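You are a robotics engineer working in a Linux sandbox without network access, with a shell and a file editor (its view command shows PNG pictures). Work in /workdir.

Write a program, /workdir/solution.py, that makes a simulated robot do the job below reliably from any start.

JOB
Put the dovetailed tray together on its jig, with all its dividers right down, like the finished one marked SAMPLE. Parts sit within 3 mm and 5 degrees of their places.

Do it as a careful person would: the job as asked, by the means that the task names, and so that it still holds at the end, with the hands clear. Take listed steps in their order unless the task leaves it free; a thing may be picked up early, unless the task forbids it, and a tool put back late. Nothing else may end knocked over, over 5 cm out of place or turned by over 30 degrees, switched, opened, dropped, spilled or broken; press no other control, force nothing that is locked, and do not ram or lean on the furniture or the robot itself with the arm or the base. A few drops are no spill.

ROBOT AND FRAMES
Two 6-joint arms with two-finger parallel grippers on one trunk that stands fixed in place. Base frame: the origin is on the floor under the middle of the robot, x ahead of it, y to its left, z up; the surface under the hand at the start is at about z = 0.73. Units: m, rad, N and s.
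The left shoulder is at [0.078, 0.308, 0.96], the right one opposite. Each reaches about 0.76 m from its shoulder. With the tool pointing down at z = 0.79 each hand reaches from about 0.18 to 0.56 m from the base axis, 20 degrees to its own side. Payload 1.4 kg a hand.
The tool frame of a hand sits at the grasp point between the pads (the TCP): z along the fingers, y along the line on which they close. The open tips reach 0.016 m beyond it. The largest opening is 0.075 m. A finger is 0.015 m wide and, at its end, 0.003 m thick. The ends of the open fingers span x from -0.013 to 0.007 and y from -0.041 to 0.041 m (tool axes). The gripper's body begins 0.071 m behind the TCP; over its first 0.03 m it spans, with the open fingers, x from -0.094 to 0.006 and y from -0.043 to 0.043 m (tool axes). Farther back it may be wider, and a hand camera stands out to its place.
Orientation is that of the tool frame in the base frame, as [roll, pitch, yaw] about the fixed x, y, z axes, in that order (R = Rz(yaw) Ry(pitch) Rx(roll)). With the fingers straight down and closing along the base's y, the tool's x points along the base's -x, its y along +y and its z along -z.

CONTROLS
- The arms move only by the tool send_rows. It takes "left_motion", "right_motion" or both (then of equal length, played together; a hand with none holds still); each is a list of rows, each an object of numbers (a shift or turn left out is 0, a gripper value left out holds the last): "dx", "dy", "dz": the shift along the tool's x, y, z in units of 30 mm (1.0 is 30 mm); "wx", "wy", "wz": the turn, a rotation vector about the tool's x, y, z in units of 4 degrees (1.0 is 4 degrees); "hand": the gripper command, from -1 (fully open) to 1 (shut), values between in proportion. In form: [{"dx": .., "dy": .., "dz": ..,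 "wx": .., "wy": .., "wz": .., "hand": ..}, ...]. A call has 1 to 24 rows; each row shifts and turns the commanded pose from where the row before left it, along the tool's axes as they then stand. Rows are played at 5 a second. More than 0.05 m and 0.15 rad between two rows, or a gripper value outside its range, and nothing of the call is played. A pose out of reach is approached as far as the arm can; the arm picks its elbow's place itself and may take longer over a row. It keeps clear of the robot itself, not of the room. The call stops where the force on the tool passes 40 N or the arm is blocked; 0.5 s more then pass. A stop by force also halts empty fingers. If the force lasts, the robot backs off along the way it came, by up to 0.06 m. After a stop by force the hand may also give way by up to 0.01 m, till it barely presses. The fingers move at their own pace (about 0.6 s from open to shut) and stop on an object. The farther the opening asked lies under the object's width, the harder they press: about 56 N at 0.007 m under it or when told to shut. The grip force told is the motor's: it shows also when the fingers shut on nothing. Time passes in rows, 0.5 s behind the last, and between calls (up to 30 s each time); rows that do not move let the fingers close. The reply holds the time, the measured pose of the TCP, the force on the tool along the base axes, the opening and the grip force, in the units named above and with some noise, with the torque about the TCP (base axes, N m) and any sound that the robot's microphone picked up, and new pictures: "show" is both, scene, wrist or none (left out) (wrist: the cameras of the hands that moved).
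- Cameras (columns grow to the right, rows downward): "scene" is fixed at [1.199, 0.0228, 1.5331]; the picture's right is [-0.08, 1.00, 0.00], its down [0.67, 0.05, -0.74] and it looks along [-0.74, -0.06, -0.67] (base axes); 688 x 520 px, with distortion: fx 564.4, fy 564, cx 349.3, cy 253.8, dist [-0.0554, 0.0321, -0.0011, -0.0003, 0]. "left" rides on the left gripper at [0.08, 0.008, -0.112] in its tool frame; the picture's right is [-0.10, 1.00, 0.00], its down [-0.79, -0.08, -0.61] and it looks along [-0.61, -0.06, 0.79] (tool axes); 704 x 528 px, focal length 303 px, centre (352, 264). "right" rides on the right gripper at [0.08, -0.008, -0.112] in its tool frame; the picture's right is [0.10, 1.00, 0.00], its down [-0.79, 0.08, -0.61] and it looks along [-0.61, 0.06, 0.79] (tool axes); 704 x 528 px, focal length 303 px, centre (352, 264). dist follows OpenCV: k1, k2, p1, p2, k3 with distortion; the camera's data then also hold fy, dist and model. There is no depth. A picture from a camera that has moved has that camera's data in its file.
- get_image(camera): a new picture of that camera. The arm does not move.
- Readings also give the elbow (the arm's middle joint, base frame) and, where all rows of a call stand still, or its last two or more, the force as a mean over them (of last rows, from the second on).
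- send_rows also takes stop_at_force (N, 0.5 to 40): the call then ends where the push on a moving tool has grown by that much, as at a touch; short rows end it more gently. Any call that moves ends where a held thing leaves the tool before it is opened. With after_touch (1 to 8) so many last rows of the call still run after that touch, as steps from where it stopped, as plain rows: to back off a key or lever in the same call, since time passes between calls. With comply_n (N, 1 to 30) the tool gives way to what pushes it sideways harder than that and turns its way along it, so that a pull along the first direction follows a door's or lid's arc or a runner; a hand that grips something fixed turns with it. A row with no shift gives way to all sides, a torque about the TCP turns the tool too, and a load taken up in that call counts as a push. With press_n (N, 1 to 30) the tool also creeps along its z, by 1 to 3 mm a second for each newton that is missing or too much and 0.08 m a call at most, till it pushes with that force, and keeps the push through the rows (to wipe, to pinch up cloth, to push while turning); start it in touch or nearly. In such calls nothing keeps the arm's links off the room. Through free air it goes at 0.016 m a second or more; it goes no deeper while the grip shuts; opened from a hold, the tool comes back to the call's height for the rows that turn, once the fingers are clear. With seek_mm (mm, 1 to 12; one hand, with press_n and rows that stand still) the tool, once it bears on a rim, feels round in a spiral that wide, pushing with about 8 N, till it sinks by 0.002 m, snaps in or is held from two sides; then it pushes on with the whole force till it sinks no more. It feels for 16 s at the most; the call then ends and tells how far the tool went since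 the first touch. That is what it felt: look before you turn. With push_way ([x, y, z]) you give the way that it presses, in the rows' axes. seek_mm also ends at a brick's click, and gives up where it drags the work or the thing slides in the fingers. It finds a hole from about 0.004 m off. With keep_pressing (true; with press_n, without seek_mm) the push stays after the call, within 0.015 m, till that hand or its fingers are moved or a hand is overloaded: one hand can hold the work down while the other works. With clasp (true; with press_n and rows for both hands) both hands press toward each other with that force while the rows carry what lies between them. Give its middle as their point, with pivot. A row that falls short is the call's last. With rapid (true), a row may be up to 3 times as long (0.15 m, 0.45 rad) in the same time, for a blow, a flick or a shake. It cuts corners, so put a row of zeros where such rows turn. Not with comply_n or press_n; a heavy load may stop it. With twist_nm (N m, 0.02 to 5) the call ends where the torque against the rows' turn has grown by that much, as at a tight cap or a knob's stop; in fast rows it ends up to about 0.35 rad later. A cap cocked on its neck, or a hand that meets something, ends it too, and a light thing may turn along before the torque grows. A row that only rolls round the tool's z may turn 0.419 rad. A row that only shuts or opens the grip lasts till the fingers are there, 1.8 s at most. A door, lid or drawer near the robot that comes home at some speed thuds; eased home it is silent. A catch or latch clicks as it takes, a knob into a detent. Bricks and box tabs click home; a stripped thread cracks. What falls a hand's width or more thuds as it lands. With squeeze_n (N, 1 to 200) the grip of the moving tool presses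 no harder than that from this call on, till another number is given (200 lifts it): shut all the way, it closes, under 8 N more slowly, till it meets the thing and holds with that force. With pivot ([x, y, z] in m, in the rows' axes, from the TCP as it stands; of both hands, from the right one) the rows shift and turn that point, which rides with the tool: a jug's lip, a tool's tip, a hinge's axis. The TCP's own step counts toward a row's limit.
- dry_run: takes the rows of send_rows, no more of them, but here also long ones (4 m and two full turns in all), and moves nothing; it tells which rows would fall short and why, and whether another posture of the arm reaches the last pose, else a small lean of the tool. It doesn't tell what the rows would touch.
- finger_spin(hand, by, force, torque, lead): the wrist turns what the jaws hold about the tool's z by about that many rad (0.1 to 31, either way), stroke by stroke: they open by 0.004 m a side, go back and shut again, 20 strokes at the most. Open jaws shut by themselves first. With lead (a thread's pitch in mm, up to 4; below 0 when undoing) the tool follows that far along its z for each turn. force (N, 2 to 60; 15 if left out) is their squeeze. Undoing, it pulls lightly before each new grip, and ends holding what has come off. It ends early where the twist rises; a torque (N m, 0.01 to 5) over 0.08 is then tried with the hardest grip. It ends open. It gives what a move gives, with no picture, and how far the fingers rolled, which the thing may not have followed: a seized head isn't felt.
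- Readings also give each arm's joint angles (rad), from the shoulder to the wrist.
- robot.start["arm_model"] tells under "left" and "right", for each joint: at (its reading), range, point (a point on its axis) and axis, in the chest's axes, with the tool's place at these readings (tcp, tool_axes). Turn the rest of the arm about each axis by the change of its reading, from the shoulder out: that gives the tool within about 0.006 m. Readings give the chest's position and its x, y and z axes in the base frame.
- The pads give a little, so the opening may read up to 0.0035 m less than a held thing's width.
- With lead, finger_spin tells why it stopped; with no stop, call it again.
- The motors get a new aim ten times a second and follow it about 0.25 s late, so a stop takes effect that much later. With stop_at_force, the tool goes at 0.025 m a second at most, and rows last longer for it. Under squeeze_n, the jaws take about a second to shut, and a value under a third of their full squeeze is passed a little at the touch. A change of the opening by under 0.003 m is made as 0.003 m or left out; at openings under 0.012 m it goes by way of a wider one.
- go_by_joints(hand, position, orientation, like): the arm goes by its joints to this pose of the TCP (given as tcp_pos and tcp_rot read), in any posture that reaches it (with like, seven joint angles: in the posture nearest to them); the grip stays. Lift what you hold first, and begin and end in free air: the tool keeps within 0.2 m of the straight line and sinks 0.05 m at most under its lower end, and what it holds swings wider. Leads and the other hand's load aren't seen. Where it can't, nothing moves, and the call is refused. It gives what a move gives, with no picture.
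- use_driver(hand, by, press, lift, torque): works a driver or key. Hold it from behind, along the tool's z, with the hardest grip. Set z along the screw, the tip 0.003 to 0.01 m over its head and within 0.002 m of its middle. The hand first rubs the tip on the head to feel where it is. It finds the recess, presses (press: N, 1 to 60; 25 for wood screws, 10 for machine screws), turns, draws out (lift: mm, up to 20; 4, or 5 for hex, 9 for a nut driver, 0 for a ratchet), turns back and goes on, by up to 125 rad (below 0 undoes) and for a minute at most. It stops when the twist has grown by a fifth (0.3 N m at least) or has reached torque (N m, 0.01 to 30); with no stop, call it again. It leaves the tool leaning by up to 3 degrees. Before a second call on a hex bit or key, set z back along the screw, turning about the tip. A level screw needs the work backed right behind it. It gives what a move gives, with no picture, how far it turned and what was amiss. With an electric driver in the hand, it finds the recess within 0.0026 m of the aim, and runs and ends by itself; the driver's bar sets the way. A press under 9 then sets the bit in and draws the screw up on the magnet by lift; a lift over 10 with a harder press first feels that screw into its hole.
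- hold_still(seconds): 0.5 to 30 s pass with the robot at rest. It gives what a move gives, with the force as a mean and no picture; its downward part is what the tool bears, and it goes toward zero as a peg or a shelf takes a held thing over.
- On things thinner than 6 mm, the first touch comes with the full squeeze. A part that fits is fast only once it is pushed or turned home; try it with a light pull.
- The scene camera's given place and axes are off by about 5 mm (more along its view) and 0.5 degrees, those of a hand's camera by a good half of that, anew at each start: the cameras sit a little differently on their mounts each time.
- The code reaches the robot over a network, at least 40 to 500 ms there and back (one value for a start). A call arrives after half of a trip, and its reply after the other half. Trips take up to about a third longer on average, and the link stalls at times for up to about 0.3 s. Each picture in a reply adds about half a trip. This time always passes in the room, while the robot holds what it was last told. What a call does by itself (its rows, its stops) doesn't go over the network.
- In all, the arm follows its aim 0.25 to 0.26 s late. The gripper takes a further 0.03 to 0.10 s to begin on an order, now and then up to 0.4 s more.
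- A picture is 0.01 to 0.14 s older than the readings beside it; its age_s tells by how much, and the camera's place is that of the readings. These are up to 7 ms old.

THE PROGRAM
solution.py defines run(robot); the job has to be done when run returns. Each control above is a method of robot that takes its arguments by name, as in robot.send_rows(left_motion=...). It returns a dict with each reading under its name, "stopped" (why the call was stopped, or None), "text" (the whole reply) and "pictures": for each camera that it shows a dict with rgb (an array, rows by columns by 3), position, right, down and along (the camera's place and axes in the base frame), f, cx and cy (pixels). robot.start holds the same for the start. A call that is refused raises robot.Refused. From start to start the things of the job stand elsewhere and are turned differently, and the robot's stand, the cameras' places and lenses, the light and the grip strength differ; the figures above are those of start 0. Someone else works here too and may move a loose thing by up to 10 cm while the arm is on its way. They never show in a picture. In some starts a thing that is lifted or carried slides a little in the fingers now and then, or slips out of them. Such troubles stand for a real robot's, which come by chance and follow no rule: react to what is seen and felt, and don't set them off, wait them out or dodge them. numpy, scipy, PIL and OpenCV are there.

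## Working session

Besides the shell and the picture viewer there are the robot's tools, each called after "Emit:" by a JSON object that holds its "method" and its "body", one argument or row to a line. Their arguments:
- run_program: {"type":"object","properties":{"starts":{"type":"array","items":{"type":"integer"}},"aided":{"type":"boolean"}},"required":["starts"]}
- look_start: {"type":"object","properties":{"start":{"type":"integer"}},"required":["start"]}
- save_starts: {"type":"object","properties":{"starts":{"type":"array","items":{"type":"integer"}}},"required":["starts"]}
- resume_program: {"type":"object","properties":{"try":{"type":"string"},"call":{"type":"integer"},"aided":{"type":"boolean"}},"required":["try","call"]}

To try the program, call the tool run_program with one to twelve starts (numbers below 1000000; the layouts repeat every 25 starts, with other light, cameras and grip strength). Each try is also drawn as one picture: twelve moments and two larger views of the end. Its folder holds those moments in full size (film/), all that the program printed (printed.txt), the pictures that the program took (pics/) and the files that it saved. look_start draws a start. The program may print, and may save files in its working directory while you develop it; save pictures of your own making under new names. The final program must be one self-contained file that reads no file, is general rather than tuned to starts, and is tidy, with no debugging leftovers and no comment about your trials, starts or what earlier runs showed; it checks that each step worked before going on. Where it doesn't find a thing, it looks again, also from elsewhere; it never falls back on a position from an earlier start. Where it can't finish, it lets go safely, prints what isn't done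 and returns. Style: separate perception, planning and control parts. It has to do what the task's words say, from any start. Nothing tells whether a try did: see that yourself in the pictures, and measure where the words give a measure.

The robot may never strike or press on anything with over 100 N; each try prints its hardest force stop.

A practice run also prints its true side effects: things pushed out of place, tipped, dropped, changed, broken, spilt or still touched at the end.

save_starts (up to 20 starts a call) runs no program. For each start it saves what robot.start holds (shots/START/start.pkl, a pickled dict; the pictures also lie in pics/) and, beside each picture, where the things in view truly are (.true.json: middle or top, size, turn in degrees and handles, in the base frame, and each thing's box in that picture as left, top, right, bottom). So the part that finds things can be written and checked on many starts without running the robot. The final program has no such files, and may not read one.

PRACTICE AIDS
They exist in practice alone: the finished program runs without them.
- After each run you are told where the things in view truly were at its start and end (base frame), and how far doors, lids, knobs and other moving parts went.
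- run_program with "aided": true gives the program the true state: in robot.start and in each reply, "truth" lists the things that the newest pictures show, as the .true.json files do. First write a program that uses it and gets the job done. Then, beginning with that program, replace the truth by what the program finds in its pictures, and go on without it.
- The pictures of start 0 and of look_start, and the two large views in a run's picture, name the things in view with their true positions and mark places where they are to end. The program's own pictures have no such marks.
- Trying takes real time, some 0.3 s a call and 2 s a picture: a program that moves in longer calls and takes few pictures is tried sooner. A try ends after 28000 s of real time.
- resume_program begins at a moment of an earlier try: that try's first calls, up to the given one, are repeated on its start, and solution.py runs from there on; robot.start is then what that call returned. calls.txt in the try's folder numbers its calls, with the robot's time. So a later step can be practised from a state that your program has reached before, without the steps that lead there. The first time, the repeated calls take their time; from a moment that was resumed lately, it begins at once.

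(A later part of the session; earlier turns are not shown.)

```bash
cd /workdir; python3 -c "
import json,pickle
for i in range(40):
    t=json.load(open(f'shots/{i}/pics/000_scene.true.json'))
    s=pickle.load(open(f'shots/{i}/start.pkl','rb'))
    th=t['things']
    print(i,s['left_tcp_pos'],s['right_tcp_pos'],s['pictures']['scene']['position'],round(s['pictures']['scene']['f']),len(th),th[0]['centre'],th[0]['yaw'],th[0]['size'])
names=set()
for i in range(40):
  for c in ['scene','left','right']:
    t=json.load(open(f'shots/{i}/pics/000_{c}.true.json'))
    for th in t['things']:
        k=(th['name'],tuple(th['size']))
        if k not in names: names.add(k); print(i,c,th)
"
```

```text
0 [0.2933, 0.4162, 1.0121] [0.2223, -0.5021, 0.9642] [1.199  0.0228 1.5331] 564 10 [0.56, 0.245, 0.78] 0.0 [0.24, 0.014, 0.056]
1 [0.293, 0.4161, 0.962] [0.2231, -0.5042, 1.0027] [ 1.2278 -0.2865  1.4522] 608 10 [0.56, 0.245, 0.78] 0.0 [0.24, 0.014, 0.056]
2 [0.2682, 0.4558, 0.9979] [0.2573, -0.4701, 0.9911] [1.2136 0.2817 1.4692] 586 10 [0.56, 0.345, 0.78] 0.0 [0.24, 0.014, 0.056]
3 [0.2703, 0.4576, 0.9628] [0.2572, -0.4696, 0.9618] [0.4721 0.685  1.5822] 539 10 [0.51, 0.345, 0.78] 0.0 [0.24, 0.014, 0.056]
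4 [0.2826, 0.4358, 0.9834] [0.239, -0.4857, 1.0007] [ 0.5082 -0.722   1.5897] 512 10 [0.56, 0.295, 0.78] 0.0 [0.24, 0.014, 0.056]
5 [0.254, 0.4758, 0.9639] [0.2734, -0.4501, 1.016] [ 1.1952 -0.073   1.4992] 550 10 [0.51, 0.395, 0.78] 0.0 [0.24, 0.014, 0.056]
6 [0.3042, 0.1356, 1.0064] [0.2698, -0.4472, 0.962] [ 0.6614 -0.646   1.5768] 554 12 [0.51, 0.395, 0.78] 0.0 [0.24, 0.014, 0.056]
7 [0.2814, 0.4374, 0.9631] [0.2418, -0.4891, 1.0057] [1.2518 0.035  1.4922] 604 10 [0.56, 0.295, 0.78] 0.0 [0.24, 0.014, 0.056]
8 [0.2819, 0.4367, 0.9845] [0.2401, -0.4883, 0.9636] [ 0.2863 -0.7162  1.5653] 542 10 [0.56, 0.295, 0.78] 0.0 [0.24, 0.014, 0.056]
9 [0.2551, 0.4758, 1.0013] [0.2714, -0.4509, 0.9626] [1.2898 0.2114 1.4001] 619 10 [0.56, 0.395, 0.78] 0.0 [0.24, 0.014, 0.056]
10 [0.2541, 0.4762, 1.0203] [0.2733, -0.452, 0.9625] [0.5383 0.6531 1.6311] 506 10 [0.51, 0.395, 0.78] 0.0 [0.24, 0.014, 0.056]
11 [0.299, 0.1464, 0.9649] [0.2701, -0.4499, 0.9628] [1.0576 0.3844 1.484 ] 602 12 [0.51, 0.395, 0.78] 0.0 [0.24, 0.014, 0.056]
12 [0.2711, 0.4571, 1.0003] [0.2566, -0.4699, 0.9639] [1.1055 0.4513 1.4117] 570 10 [0.51, 0.345, 0.78] 0.0 [0.24, 0.014, 0.056]
13 [0.2534, 0.4776, 0.9994] [0.2736, -0.4508, 1.0177] [0.6498 0.7471 1.4906] 521 10 [0.51, 0.395, 0.78] 0.0 [0.24, 0.014, 0.056]
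14 [0.3325, 0.2136, 0.9649] [0.282, -0.4295, 0.9618] [ 0.1403 -0.4678  1.677 ] 418 12 [0.56, 0.445, 0.78] 0.0 [0.24, 0.014, 0.056]
15 [0.2678, 0.4538, 1.0119] [0.2553, -0.4732, 0.9635] [0.5343 0.6372 1.6116] 516 10 [0.51, 0.345, 0.78] 0.0 [0.24, 0.014, 0.056]
16 [0.2662, 0.4539, 0.9639] [0.2597, -0.4722, 0.9846] [ 0.4591 -0.5684  1.7252] 511 10 [0.56, 0.345, 0.78] 0.0 [0.24, 0.014, 0.056]
17 [0.2659, 0.4541, 0.963] [0.2578, -0.4701, 0.9634] [ 0.3574 -0.6729  1.6238] 535 10 [0.56, 0.345, 0.78] 0.0 [0.24, 0.014, 0.056]
18 [0.2784, 0.4346, 0.9636] [0.2367, -0.4844, 1.0235] [ 0.5805 -0.7481  1.5786] 517 10 [0.56, 0.295, 0.78] 0.0 [0.24, 0.014, 0.056]
19 [0.2527, 0.4795, 0.9625] [0.2714, -0.4491, 0.9625] [ 0.7154 -0.6065  1.6028] 555 10 [0.51, 0.395, 0.78] 0.0 [0.24, 0.014, 0.056]
20 [0.2668, 0.4554, 0.9636] [0.2573, -0.4708, 0.9623] [ 0.6029 -0.8202  1.4355] 588 10 [0.56, 0.345, 0.78] 0.0 [0.24, 0.014, 0.056]
21 [0.2546, 0.4764, 0.9879] [0.2695, -0.4506, 0.9624] [0.6393 0.7284 1.5585] 523 10 [0.56, 0.395, 0.78] 0.0 [0.24, 0.014, 0.056]
22 [0.2523, 0.4777, 0.9631] [0.2723, -0.4498, 0.9629] [ 0.6761 -0.6561  1.5633] 561 10 [0.51, 0.395, 0.78] 0.0 [0.24, 0.014, 0.056]
23 [0.2903, 0.4145, 0.9637] [0.226, -0.5056, 0.9633] [0.4719 0.5307 1.7042] 530 10 [0.56, 0.245, 0.78] 0.0 [0.24, 0.014, 0.056]
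24 [0.2709, 0.4582, 0.9629] [0.2565, -0.4736, 0.9632] [0.5108 0.6825 1.59  ] 538 10 [0.51, 0.345, 0.78] 0.0 [0.24, 0.014, 0.056]
25 [0.2898, 0.4154, 0.9847] [0.2225, -0.5039, 0.9643] [0.6725 0.7507 1.9556] 667 10 [0.56, 0.245, 0.78] 0.0 [0.24, 0.014, 0.056]
26 [0.2901, 0.4144, 0.9953] [0.2233, -0.5017, 1.0193] [0.2062 0.4628 1.7216] 545 10 [0.56, 0.245, 0.78] 0.0 [0.24, 0.014, 0.056]
27 [0.2697, 0.458, 0.9618] [0.2575, -0.4703, 0.9633] [ 0.276  -0.56    1.6974] 528 10 [0.56, 0.345, 0.78] 0.0 [0.24, 0.014, 0.056]
28 [0.2699, 0.4548, 1.0161] [0.2558, -0.469, 0.9886] [ 0.4448 -0.6455  1.6303] 512 10 [0.51, 0.345, 0.78] 0.0 [0.24, 0.014, 0.056]
29 [0.2797, 0.4349, 0.9633] [0.2394, -0.4882, 0.9635] [0.5435 0.6466 1.6171] 552 10 [0.56, 0.295, 0.78] 0.0 [0.24, 0.014, 0.056]
30 [0.2526, 0.4773, 0.9623] [0.2729, -0.4496, 0.996] [ 0.3773 -0.6128  1.6547] 530 10 [0.51, 0.395, 0.78] 0.0 [0.24, 0.014, 0.056]
31 [0.2531, 0.4748, 0.964] [0.272, -0.4486, 1.0087] [ 1.0747 -0.3949  1.4881] 534 10 [0.51, 0.395, 0.78] 0.0 [0.24, 0.014, 0.056]
32 [0.2817, 0.4355, 1.0049] [0.2402, -0.4873, 0.9625] [ 0.4396 -0.5783  1.7286] 500 10 [0.56, 0.295, 0.78] 0.0 [0.24, 0.014, 0.056]
33 [0.2805, 0.4371, 0.9617] [0.2415, -0.49, 0.9635] [ 0.3084 -0.731   1.568 ] 540 10 [0.56, 0.295, 0.78] 0.0 [0.24, 0.014, 0.056]
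34 [0.2543, 0.4749, 0.9984] [0.271, -0.4501, 1.0027] [1.2326 0.2277 1.4826] 608 10 [0.56, 0.395, 0.78] 0.0 [0.24, 0.014, 0.056]
35 [0.3093, 0.1217, 0.9671] [0.2714, -0.4491, 0.9846] [ 0.5532 -0.5536  1.6962] 522 12 [0.51, 0.395, 0.78] 0.0 [0.24, 0.014, 0.056]
36 [0.2529, 0.4769, 0.9622] [0.2699, -0.4497, 0.9628] [ 0.4357 -0.676   1.5835] 544 10 [0.51, 0.395, 0.78] 0.0 [0.24, 0.014, 0.056]
37 [0.2702, 0.4566, 0.9625] [0.2593, -0.4722, 1.0155] [0.5018 0.5781 1.6823] 515 10 [0.51, 0.345, 0.78] 0.0 [0.24, 0.014, 0.056]
38 [0.253, 0.4768, 1.012] [0.2731, -0.4502, 0.9915] [ 0.4304 -0.5634  1.6888] 515 10 [0.51, 0.395, 0.78] 0.0 [0.24, 0.014, 0.056]
39 [0.2364, 0.4911, 1.002] [0.2827, -0.4299, 0.9619] [0.3407 0.654  1.6644] 516 10 [0.56, 0.445, 0.78] 0.0 [0.24, 0.014, 0.056]
0 scene {'name': 'tray side', 'centre': [0.56, 0.245, 0.78], 'size': [0.24, 0.014, 0.056], 'yaw': 0.0, 'tilt': 0, 'foot_top_z': [0.752, 0.808], 'box': [492, 272, 524, 398]}
0 scene {'name': 'tray end', 'centre': [0.53, -0.411, 0.784], 'size': [0.014, 0.142, 0.048], 'yaw': -90.0, 'tilt': 0, 'foot_top_z': [0.76, 0.808], 'box': [123, 261, 161, 335]}
0 scene {'name': 'long divider', 'centre': [0.56, 0.149, 0.78], 'size': [0.201, 0.006, 0.04], 'yaw': 0.0, 'tilt': 0, 'foot_top_z': [0.76, 0.8], 'box': [445, 281, 458, 383]}
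0 scene {'name': 'short divider', 'centre': [0.53, -0.263, 0.78], 'size': [0.135, 0.006, 0.04], 'yaw': 0.0, 'tilt': 0, 'foot_top_z': [0.76, 0.8], 'box': [209, 271, 234, 339]}
6 scene {'name': 'tray bottom', 'centre': [0.48, 0.055, 0.756], 'size': [0.252, 0.168, 0.012], 'yaw': -90.0, 'tilt': 0, 'foot_top_z': [0.75, 0.762], 'box': [344, 225, 470, 342]}
6 scene {'name': 'dovetail jig board', 'centre': [0.51, 0.055, 0.752], 'size': [0.78, 0.264, 0.044], 'yaw': -90.0, 'tilt': 0, 'foot_top_z': [0.73, 0.774], 'box': [265, 174, 532, 505]}
```

Emit:
{"method": "look_start", "body": {
  "start": 3
}}

```text
clock: 0.0
left_tcp_pos: [0.2703, 0.4576, 0.9628]
left_tcp_rot: [3.135, -0.008, -3.129]
left_wrist_force: [-0.1, 0.0, -0.6]
left_torque: [-0.02, -0.02, 0.0]
left_grip_width: 0.075
left_finger_force: 0.0
left_joint angles: [-0.552, 0.108, 0.0, 1.78, 1.257, 1.581, -0.539]
left_elbow: [0.1009, 0.325, 1.222]
right_tcp_pos: [0.2572, -0.4696, 0.9618]
right_tcp_rot: [3.138, -0.005, 3.131]
right_wrist_force: [0.5, -0.5, 0.0]
right_torque: [0.03, 0.04, 0.01]
right_grip_width: 0.075
right_finger_force: 0.0
right_joint angles: [-0.614, 0.096, 0.0, 1.798, 1.255, 1.571, -0.604]
right_elbow: [0.097, -0.3259, 1.2228]
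chest position: [0.0001, 0.0001, 0.9599]
chest axes: [[1.0, -0.0002, 0.0], [0.0002, 1.0, 0.0], [0.0, 0.0, 1.0]]
pictures: runs/003_start3/pics/000_scene.png, runs/003_start3/pics/000_right.png, runs/003_start3/pics/000_left.png
```

View /workdir/runs/003_start3/pics/000_scene.png

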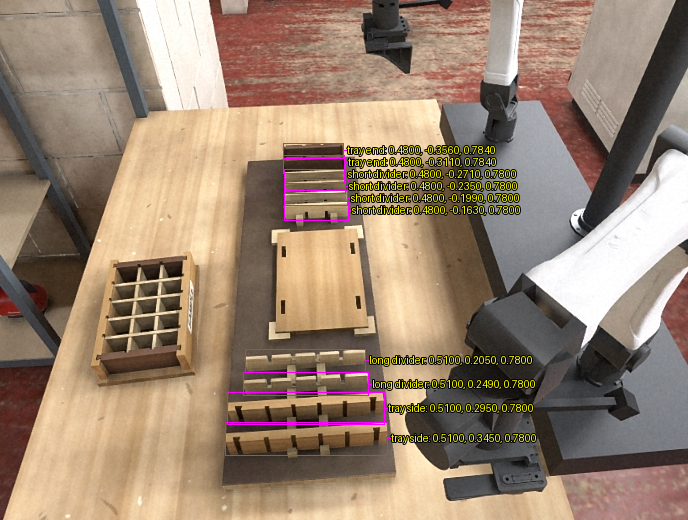

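```bash
cd /workdir; python3 -c "
from PIL import Image
im=Image.open('shots/3/pics/000_scene.png').crop((70,130,420,500)).resize((1400,1480),Image.LANCZOS); im.save('pics/z3.png')
"
```

```text
(no output)
```

View /workdir/pics/z3.png

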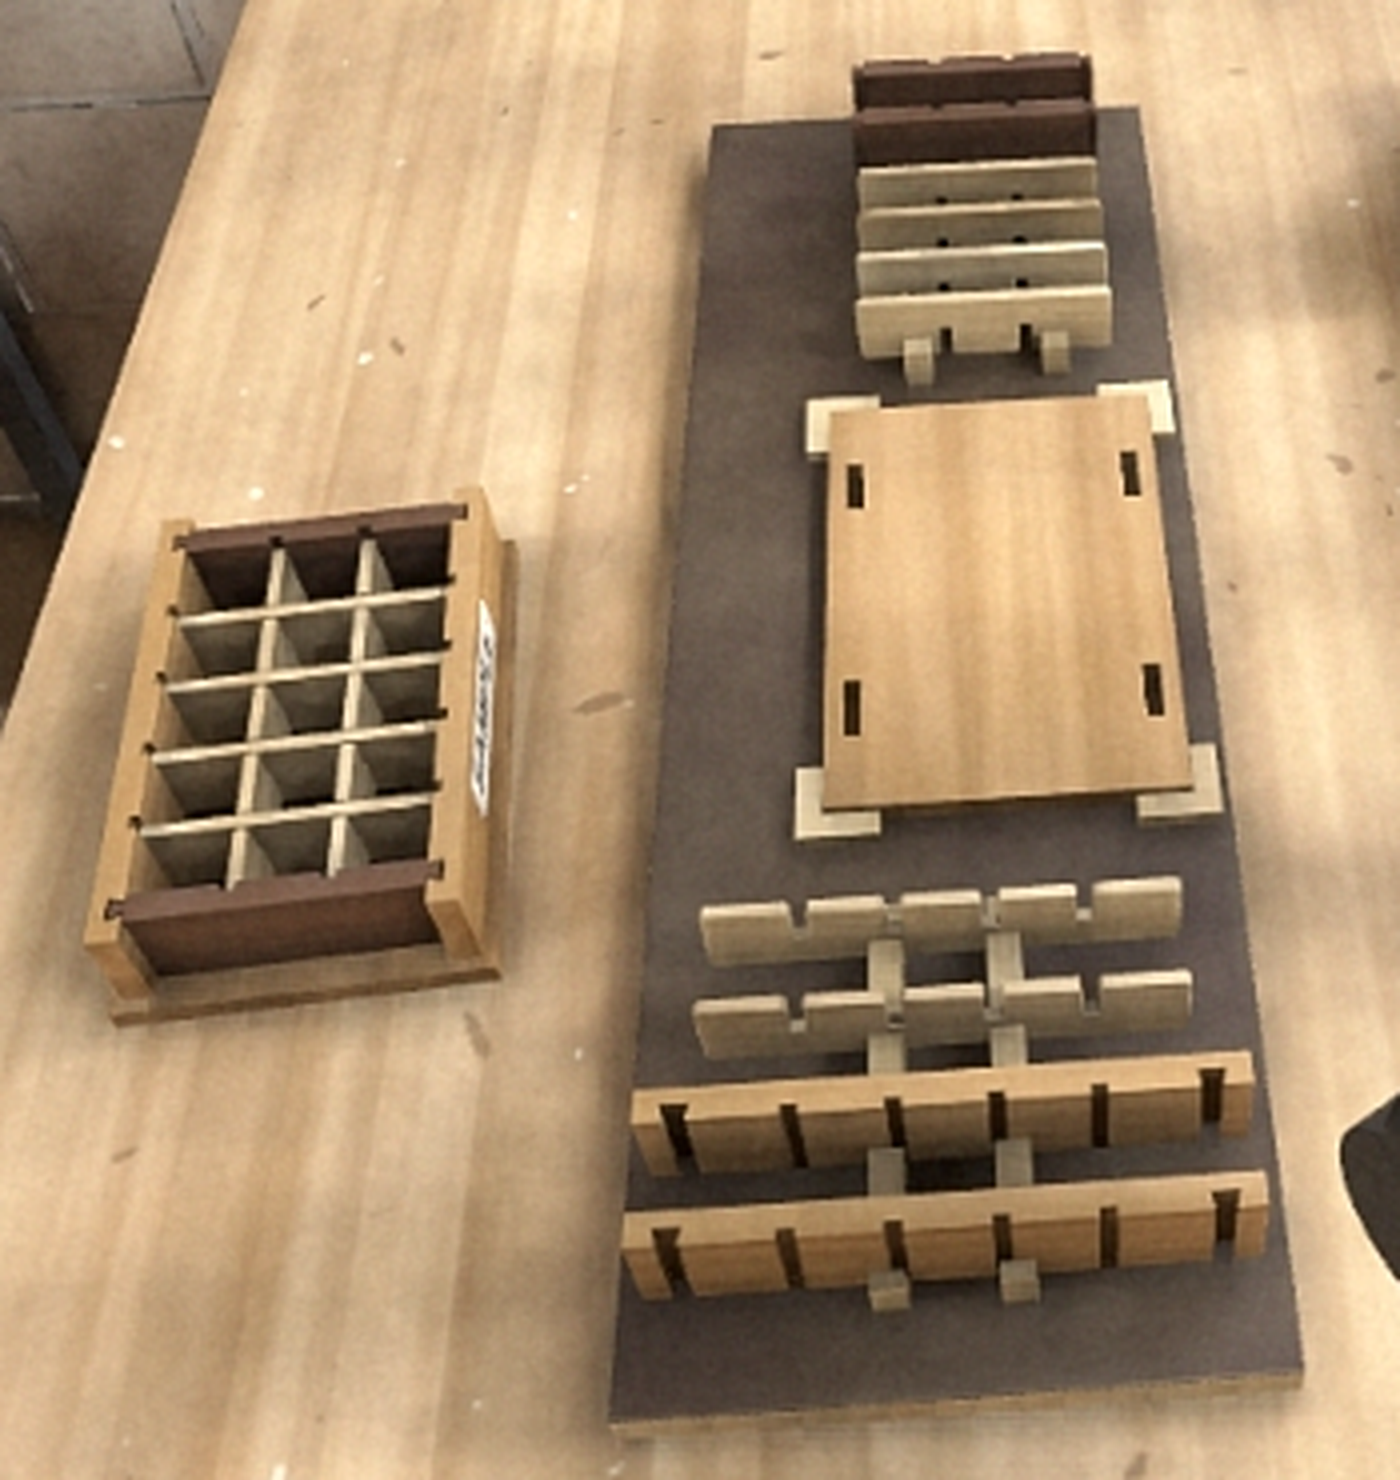

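```bash
mkdir -p /workdir/dev; cd /workdir; cat > dev/crops.py <<'E'
import json,pickle,sys,numpy as np
from PIL import Image, ImageDraw
def crop(i,names,S=330):
    t=json.load(open(f'shots/{i}/pics/000_scene.true.json'))
    b=np.array([th['box'] for th in t['things'] if th['name'] in names])
    x0,y0=b[:,:2].min(0);x1,y1=b[:,2:].max(0)
    c=((x0+x1)/2,(y0+y1)/2);r=max(x1-x0,y1-y0)/2+6
    im=Image.open(f'shots/{i}/pics/000_scene.png').convert('RGB').crop((int(c[0]-r),int(c[1]-r),int(c[0]+r),int(c[1]+r))).resize((S,S),Image.LANCZOS)
    im=Image.fromarray((255*(np.array(im)/255.)**0.7).astype('uint8'))
    ImageDraw.Draw(im).text((3,3),str(i),fill=(255,0,0))
    return im
for nm,out in (('tray side','sides'),('tray end','ends')):
    im=Image.new('RGB',(330*5,330*5))
    for i in range(25): im.paste(crop(i,[nm]),((i%5)*330,(i//5)*330))
    im.save(f'pics/{out}.png')
E
python3 dev/crops.py
```

```text
(no output)
```

View /workdir/pics/sides.png

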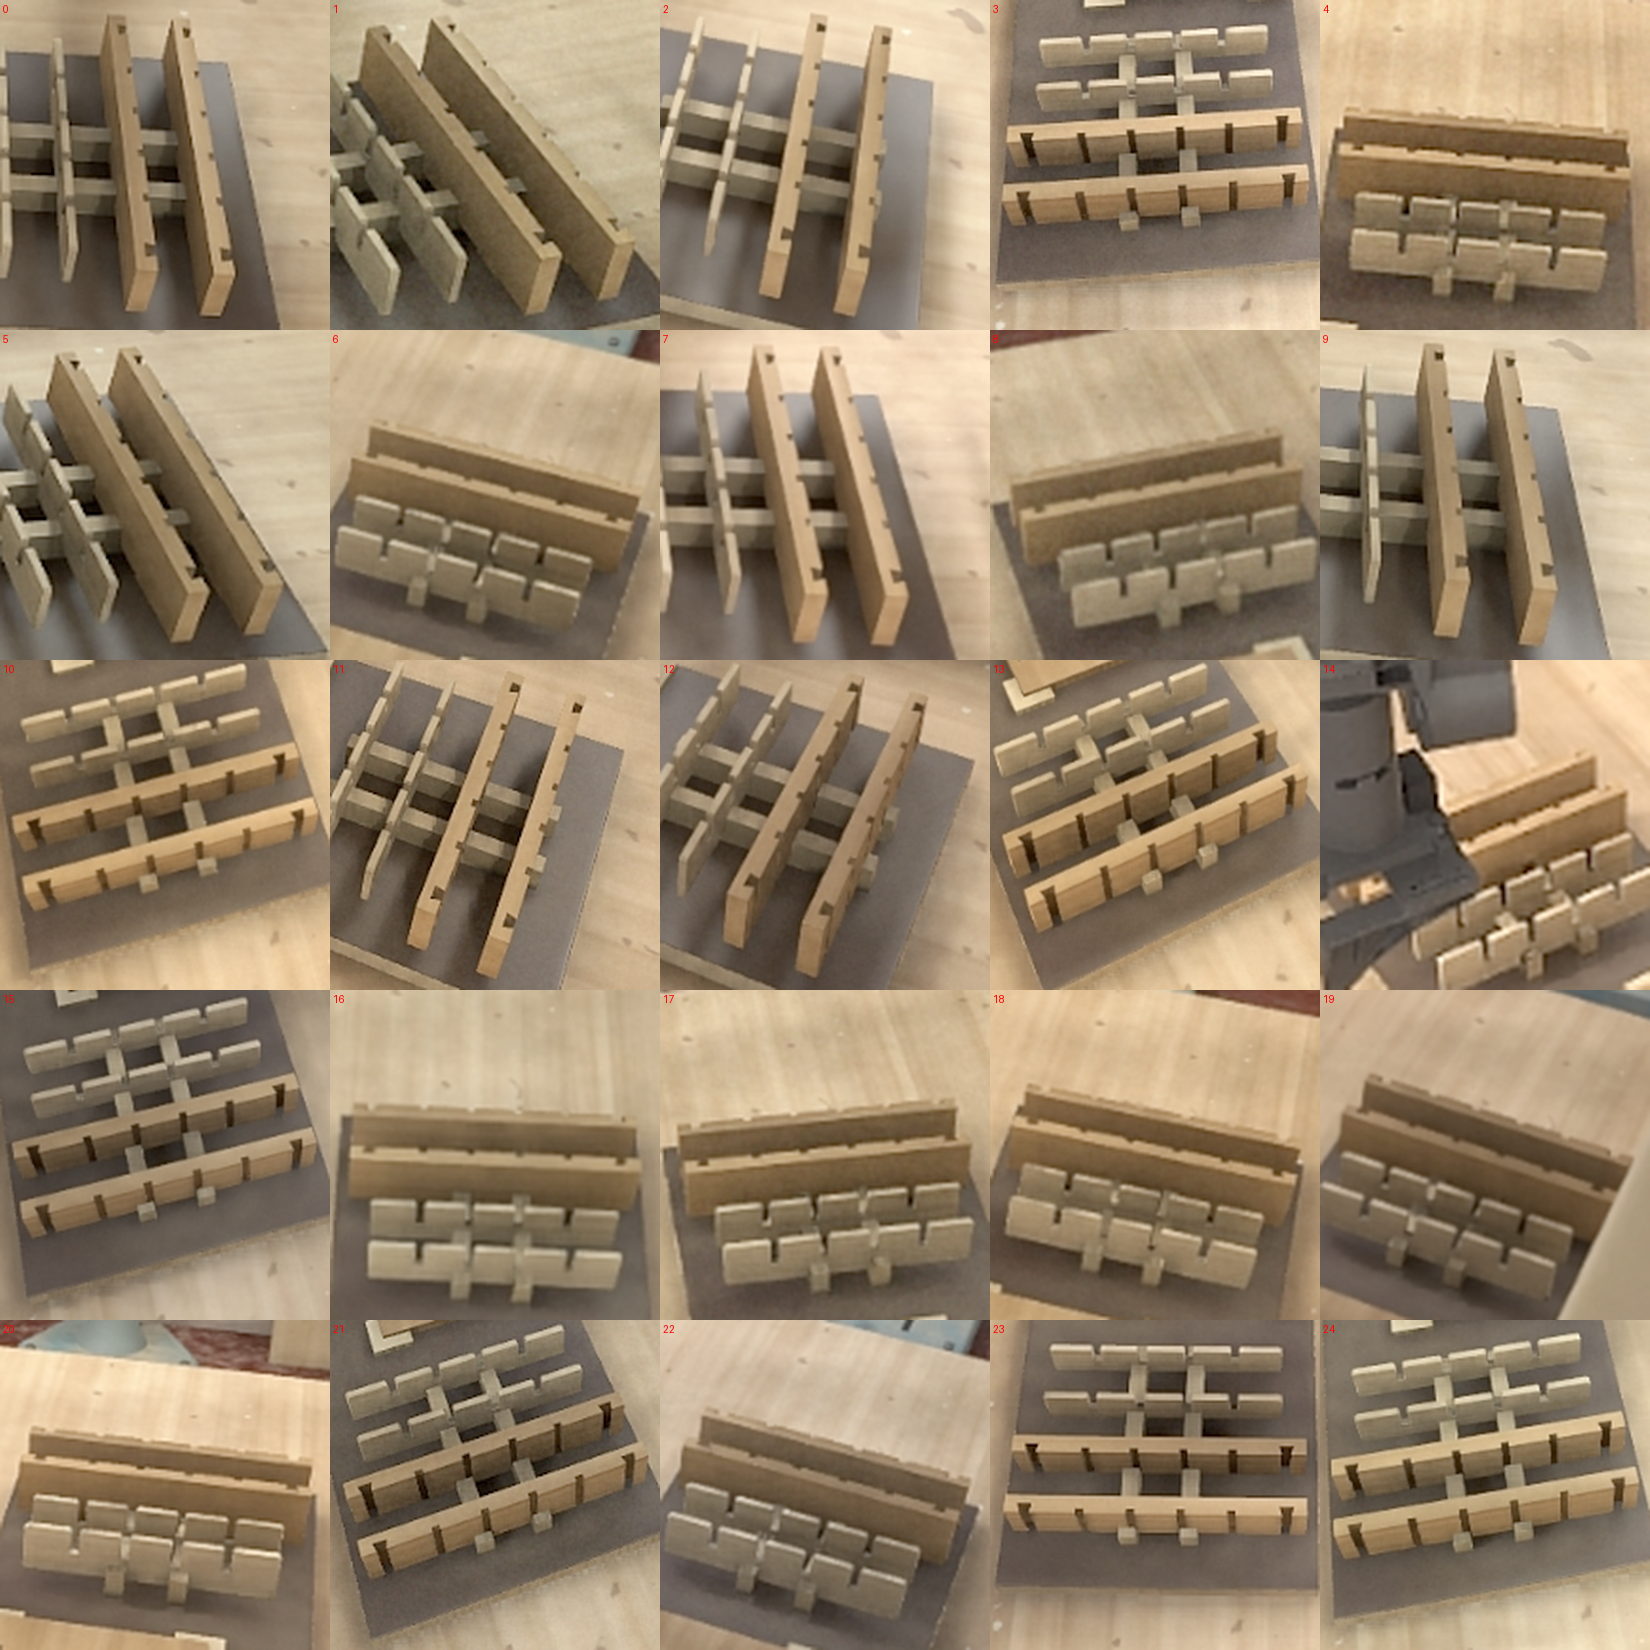

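View /workdir/pics/ends.png

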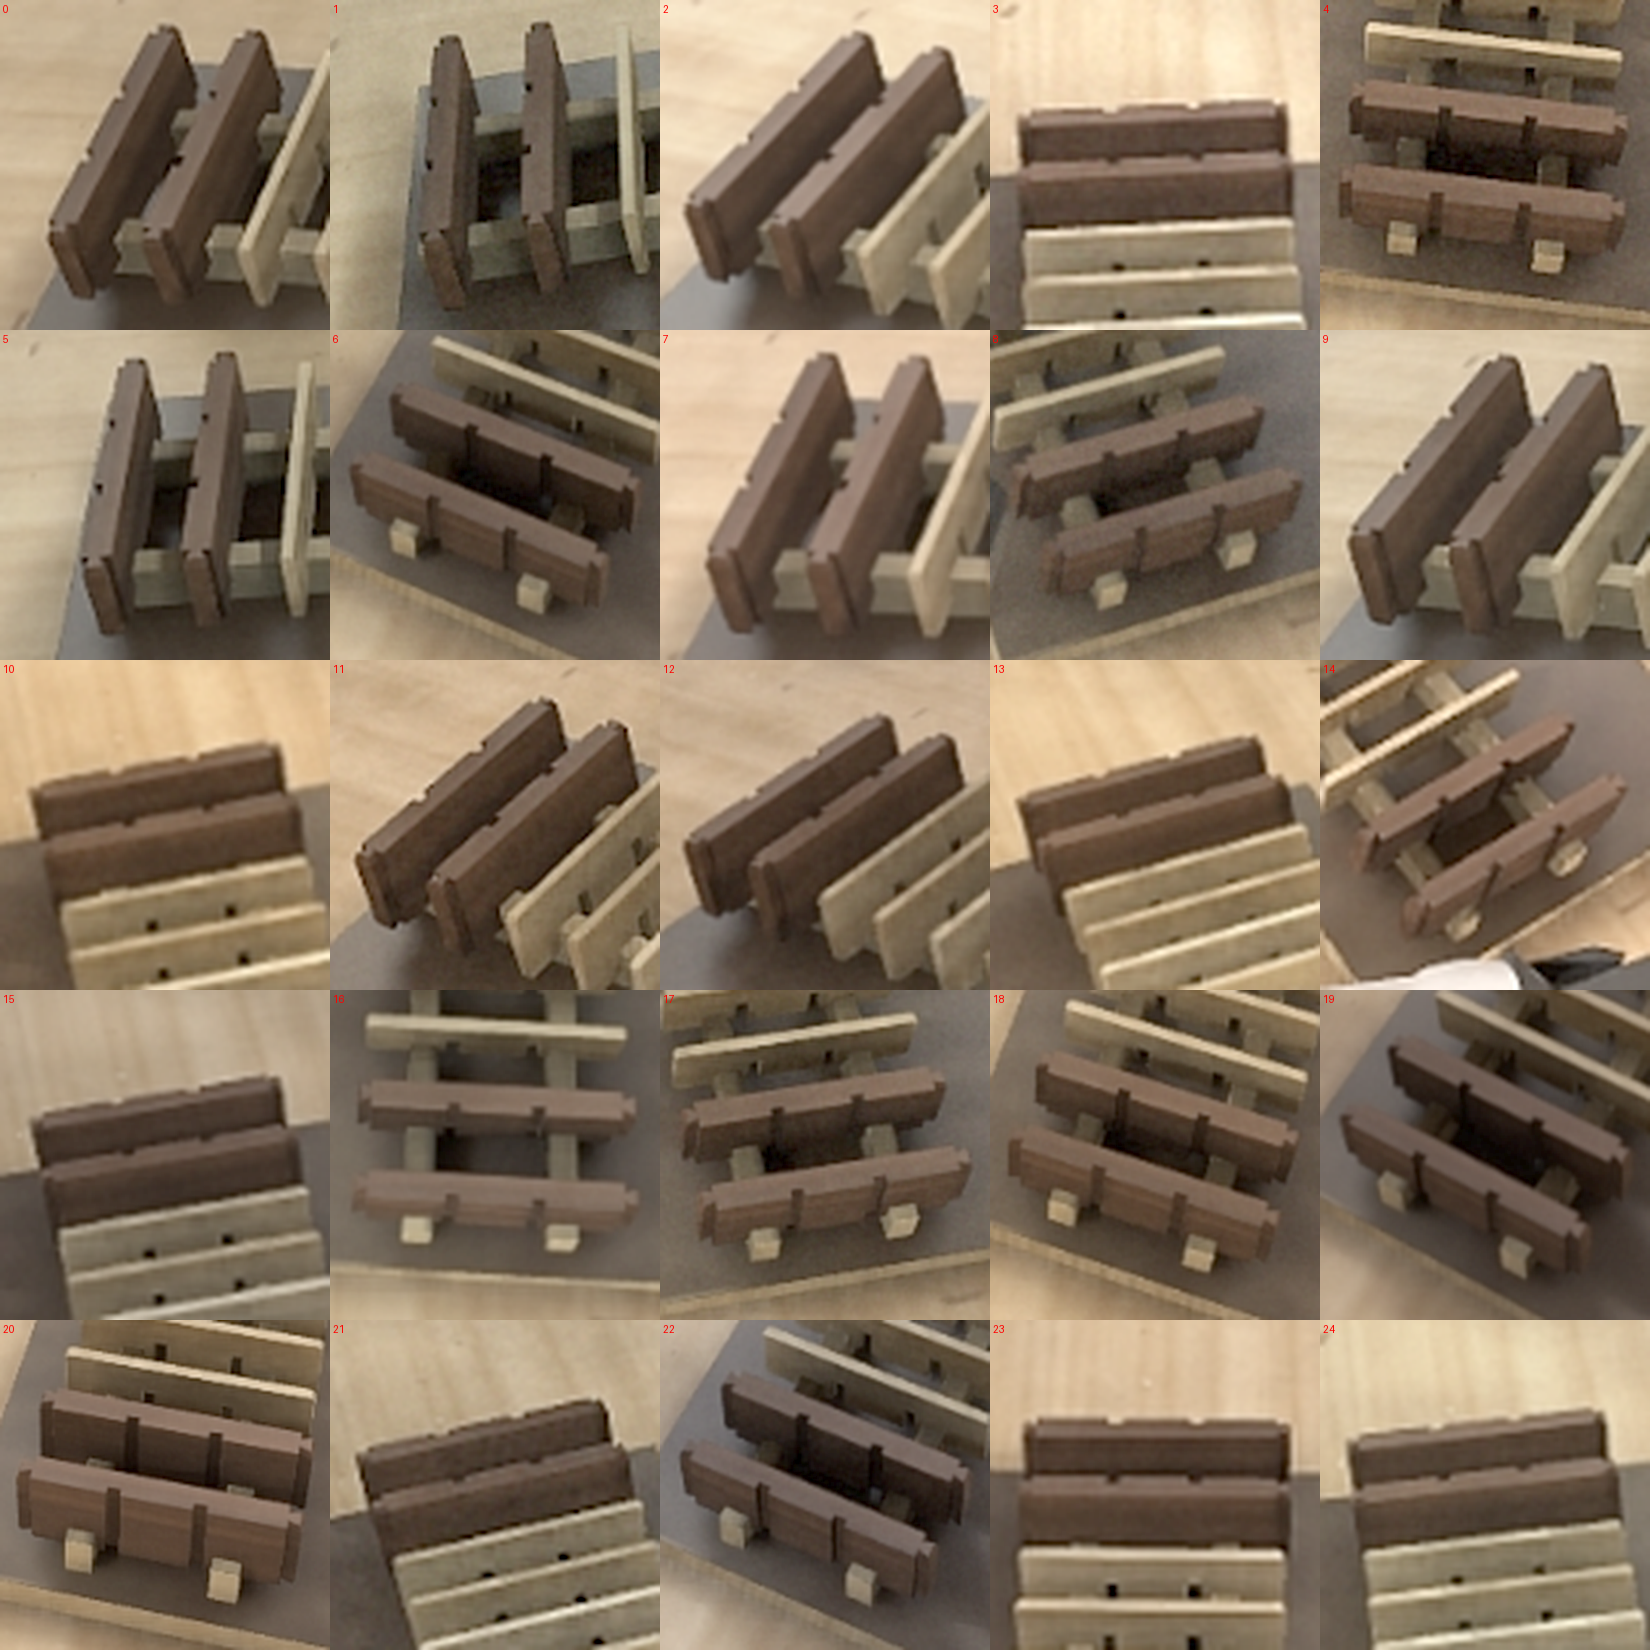

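```bash
cd /workdir; cat > solution.py <<'E'
import numpy as np, pickle, os
from scipy.spatial.transform import Rotation as Ro
def pose(r,h):
    T=np.eye(4); T[:3,:3]=Ro.from_euler('xyz',r[h+'_tcp_rot']).as_matrix(); T[:3,3]=r[h+'_tcp_pos']; return T
def mk(p,yaw=0,tilt=0,lean=0):
    T=np.eye(4); T[:3,3]=p
    T[:3,:3]=(Ro.from_euler('z',yaw,degrees=True)*Ro.from_euler('x',lean,degrees=True)*Ro.from_euler('y',-tilt,degrees=True)*Ro.from_euler('y',180,degrees=True)).as_matrix(); return T
def rows(A,B,step=0.03,rot=0.12):
    d=np.linalg.inv(A)@B; rv=Ro.from_matrix(d[:3,:3]).as_rotvec()
    n=int(max(1,np.ceil(np.linalg.norm(d[:3,3])/step),np.ceil(np.linalg.norm(rv)/rot)))
    out=[]
    for i in range(n):
        R=Ro.from_rotvec(rv*i/n).as_matrix(); s=R.T@d[:3,3]/n/0.03; w=np.degrees(rv/n)/4
        out.append(dict(dx=s[0],dy=s[1],dz=s[2],wx=w[0],wy=w[1],wz=w[2]))
    return out
def run(robot):
    print(os.getcwd(), os.listdir('.'), os.path.exists('/workdir/dev'))
    print([a for a in dir(robot) if not a.startswith('_')])
    log=[robot.start]
    def show(r,h):
        print(r['clock'],r[h+'_tcp_pos'],r[h+'_tcp_rot'],r[h+'_wrist_force'],r['stopped']); log.append(r)
    for i in range(2):
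        r=robot.send_rows(left_motion=[{}]); show(r,'left')
    print(r['text']); print(r.keys())
    r=robot.dry_run(left_motion=[{'dx':-15}]); print(r)
    r=robot.dry_run(left_motion=[{'dx':-1}]); print(r)
    T=mk([0.40,0.27,0.86],0,10)
    r=robot.go_by_joints(hand='left',position=list(T[:3,3]),orientation=list(Ro.from_matrix(T[:3,:3]).as_euler('xyz'))); print(r['text']); log.append(r)
    print('cmd',T[:3,3],Ro.from_matrix(T[:3,:3]).as_euler('xyz'))
    for ax in ('dx','dy','dz'):
        print(ax)
        for s in [1,1,1,1,1,1,-1,-1,-1,-1,-1,-1]:
            r=robot.send_rows(left_motion=[{ax:s/30}]); show(r,'left')
    for i in range(2):
        r=robot.hold_still(seconds=2); show(r,'left')
    C={'left':T}
    def go(h,T,pic=True):
        rs=rows(C[h],T)+[{},{}]
        while rs:
            r=robot.send_rows(**{h+'_motion':rs[:24]},show='wrist' if pic and len(rs)<=24 else 'none'); rs=rs[24:]
        C[h]=T; print('cmd',T[:3,3],Ro.from_matrix(T[:3,:3]).as_euler('xyz').round(3)); show(r,h)
        if r['text'].count('\n')>20: print(r['text'])
    go('left',mk([0.50,0.295,0.85],0,10))
    go('left',mk([0.50,0.22,0.85],0,10))
    go('left',mk([0.46,0.36,0.85],-60,0))
    go('left',mk([0.46,0.22,0.85],-90,0))
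    go('left',mk([0.46,0.28,0.85],80,0))
    go('left',mk([0.46,0.10,0.84],0,10))
    go('left',mk([0.42,0.06,0.81],-90,0))
    go('left',mk([0.50,0.10,0.95],-20,35))
    go('left',mk([0.62,0.10,0.90],-20,45))
    go('left',mk([0.35,0.35,0.95],0,0),False)
    T=mk([0.40,-0.27,0.86],0,10)
    r=robot.go_by_joints(hand='right',position=list(T[:3,3]),orientation=list(Ro.from_matrix(T[:3,:3]).as_euler('xyz'))); C['right']=T
    go('right',mk([0.48,-0.32,0.85],0,10))
    go('right',mk([0.48,-0.20,0.85],0,10))
    go('right',mk([0.46,-0.36,0.84],80,0))
    go('right',mk([0.46,-0.18,0.84],-70,0))
    go('right',mk([0.46,-0.08,0.84],0,10))
    go('right',mk([0.42,0.0,0.86],20,0))
    pickle.dump(log,open('log.pkl','wb'))
E
```

```text
(no output)
```

Emit:
{"method": "run_program", "body": {
  "starts": [3],
  "aided": true
}}

```text
start 3: the program ran to its end; ended at 96 s after 61 calls; force stops 0; side effects: none; picture: runs/004_start3/film.png
truly, at the start (base frame, m): tray side middle [0.51, 0.345, 0.78], turned 0.0 degrees; tray side middle [0.51, 0.295, 0.78], turned 0.0 degrees; tray end middle [0.48, -0.311, 0.784], turned -90.0 degrees; tray end middle [0.48, -0.356, 0.784], turned -90.0 degrees; long divider middle [0.51, 0.249, 0.78], turned 0.0 degrees; long divider middle [0.51, 0.205, 0.78], turned 0.0 degrees; short divider middle [0.48, -0.163, 0.78], turned 0.0 degrees; short divider middle [0.48, -0.199, 0.78], turned 0.0 degrees; short divider middle [0.48, -0.235, 0.78], turned 0.0 degrees; short divider middle [0.48, -0.271, 0.78], turned 0.0 degrees
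truly, at the end (base frame, m): tray side middle [0.51, 0.345, 0.78], turned 0.0 degrees; tray side middle [0.51, 0.295, 0.78], turned 0.0 degrees; tray end middle [0.48, -0.311, 0.784], turned -90.0 degrees; tray end middle [0.48, -0.356, 0.784], turned -90.0 degrees; long divider middle [0.51, 0.249, 0.78], turned 0.0 degrees; long divider middle [0.51, 0.205, 0.78], turned 0.0 degrees; short divider middle [0.48, -0.163, 0.78], turned 0.0 degrees; short divider middle [0.48, -0.199, 0.78], turned 0.0 degrees; short divider middle [0.48, -0.235, 0.78], turned 0.0 degrees; short divider middle [0.48, -0.271, 0.78], turned 0.0 degrees; tray bottom middle [0.48, 0.005, 0.756], turned -90.0 degrees; dovetail jig board middle [0.51, 0.005, 0.752], turned -90.0 degrees; finished sample middle [0.801, 0.071, 0.76], turned -86.0 degrees
eft_elbow: [0.149, 0.3131, 1.214]
right_tcp_pos: [0.4562, -0.1809, 0.8309]
right_tcp_rot: [-3.112, -0.014, 1.929]
right_wrist_force: [9.3, 1.3, -2.2]
right_mean force: [9.34, 0.89, -1.2]
right_torque: [0.01, 0.05, 0.05]
right_grip_width: 0.075
right_finger_force: 0.0
right_joint angles: [0.183, 0.705, 0.0, 1.475, 0.993, 1.562, 1.396]
right_elbow: [0.2481, -0.265, 1.161]
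right joints allow a turn about the tool's z of: [0.524, -3.665]
chest position: [0.0001, 0.0001, 0.9599]
chest axes: [[1.0, 0.0, 0.0], [0.0, 1.0, 0.0], [0.0, 0.0, 1.0]]
cmd [ 0.46 -0.08  0.84] [3.142 0.175 3.142]
93.6 [0.4546, -0.083, 0.8455] [3.133, 0.168, 3.131] [-8.5, -5.0, 0.4] None
clock: 93.6
left_tcp_pos: [0.353, 0.3461, 0.9454]
left_tcp_rot: [-3.133, -0.002, -3.133]
left_wrist_force: [4.7, 0.1, 0.1]
left_mean force: [5.15, 0.08, 0.44]
left_torque: [-0.04, -0.07, 0.08]
left_grip_width: 0.075
left_finger_force: 0.1
left_joint angles: [-0.141, 0.271, 0.0, 1.656, 1.218, 1.562, -0.133]
left_elbow: [0.149, 0.3131, 1.214]
right_tcp_pos: [0.4546, -0.083, 0.8455]
right_tcp_rot: [3.133, 0.168, 3.131]
right_wrist_force: [-8.5, -5.0, 0.4]
right_mean force: [-8.62, -4.73, -0.01]
right_torque: [0.05, 0.12, -0.04]
right_grip_width: 0.075
right_finger_force: 0.0
right_joint angles: [0.483, 0.785, 0.0, 1.253, 0.951, 1.642, 0.489]
right_elbow: [0.243, -0.2041, 1.1472]
right joints allow a turn about the tool's z of: [1.571, -2.618]
chest position: [0.0001, 0.0001, 0.9599]
chest axes: [[1.0, 0.0, 0.0], [0.0, 1.0, 0.0], [0.0, 0.0, 1.0]]
cmd [0.42 0.   0.86] [-3.142  0.    -2.793]
95.7 [0.4234, -0.0022, 0.8664] [-3.141, 0.021, -2.806] [-7.0, -6.0, -1.3] None
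clock: 95.7
left_tcp_pos: [0.353, 0.3461, 0.9454]
left_tcp_rot: [-3.133, -0.002, -3.133]
left_wrist_force: [4.5, -0.1, 0.5]
left_mean force: [4.83, -0.1, 0.37]
left_torque: [-0.09, -0.08, 0.06]
left_grip_width: 0.075
left_finger_force: 0.1
left_joint angles: [-0.141, 0.271, 0.0, 1.656, 1.218, 1.562, -0.133]
left_elbow: [0.149, 0.3131, 1.214]
right_tcp_pos: [0.4234, -0.0022, 0.8664]
right_tcp_rot: [-3.141, 0.021, -2.806]
right_wrist_force: [-7.0, -6.0, -1.3]
right_mean force: [-8.9, -6.94, -1.33]
right_torque: [-0.04, -0.11, -0.06]
right_grip_width: 0.075
right_finger_force: 0.1
right_joint angles: [0.66, 1.107, 0.0, 0.586, 1.428, 1.578, 0.325]
right_elbow: [0.2621, -0.1428, 1.078]
right joints allow a turn about the tool's z of: [1.745, -2.443]
chest position: [0.0001, 0.0001, 0.9599]
chest axes: [[1.0, 0.0, 0.0], [0.0, 1.0, 0.0], [0.0, 0.0, 1.0]]
```

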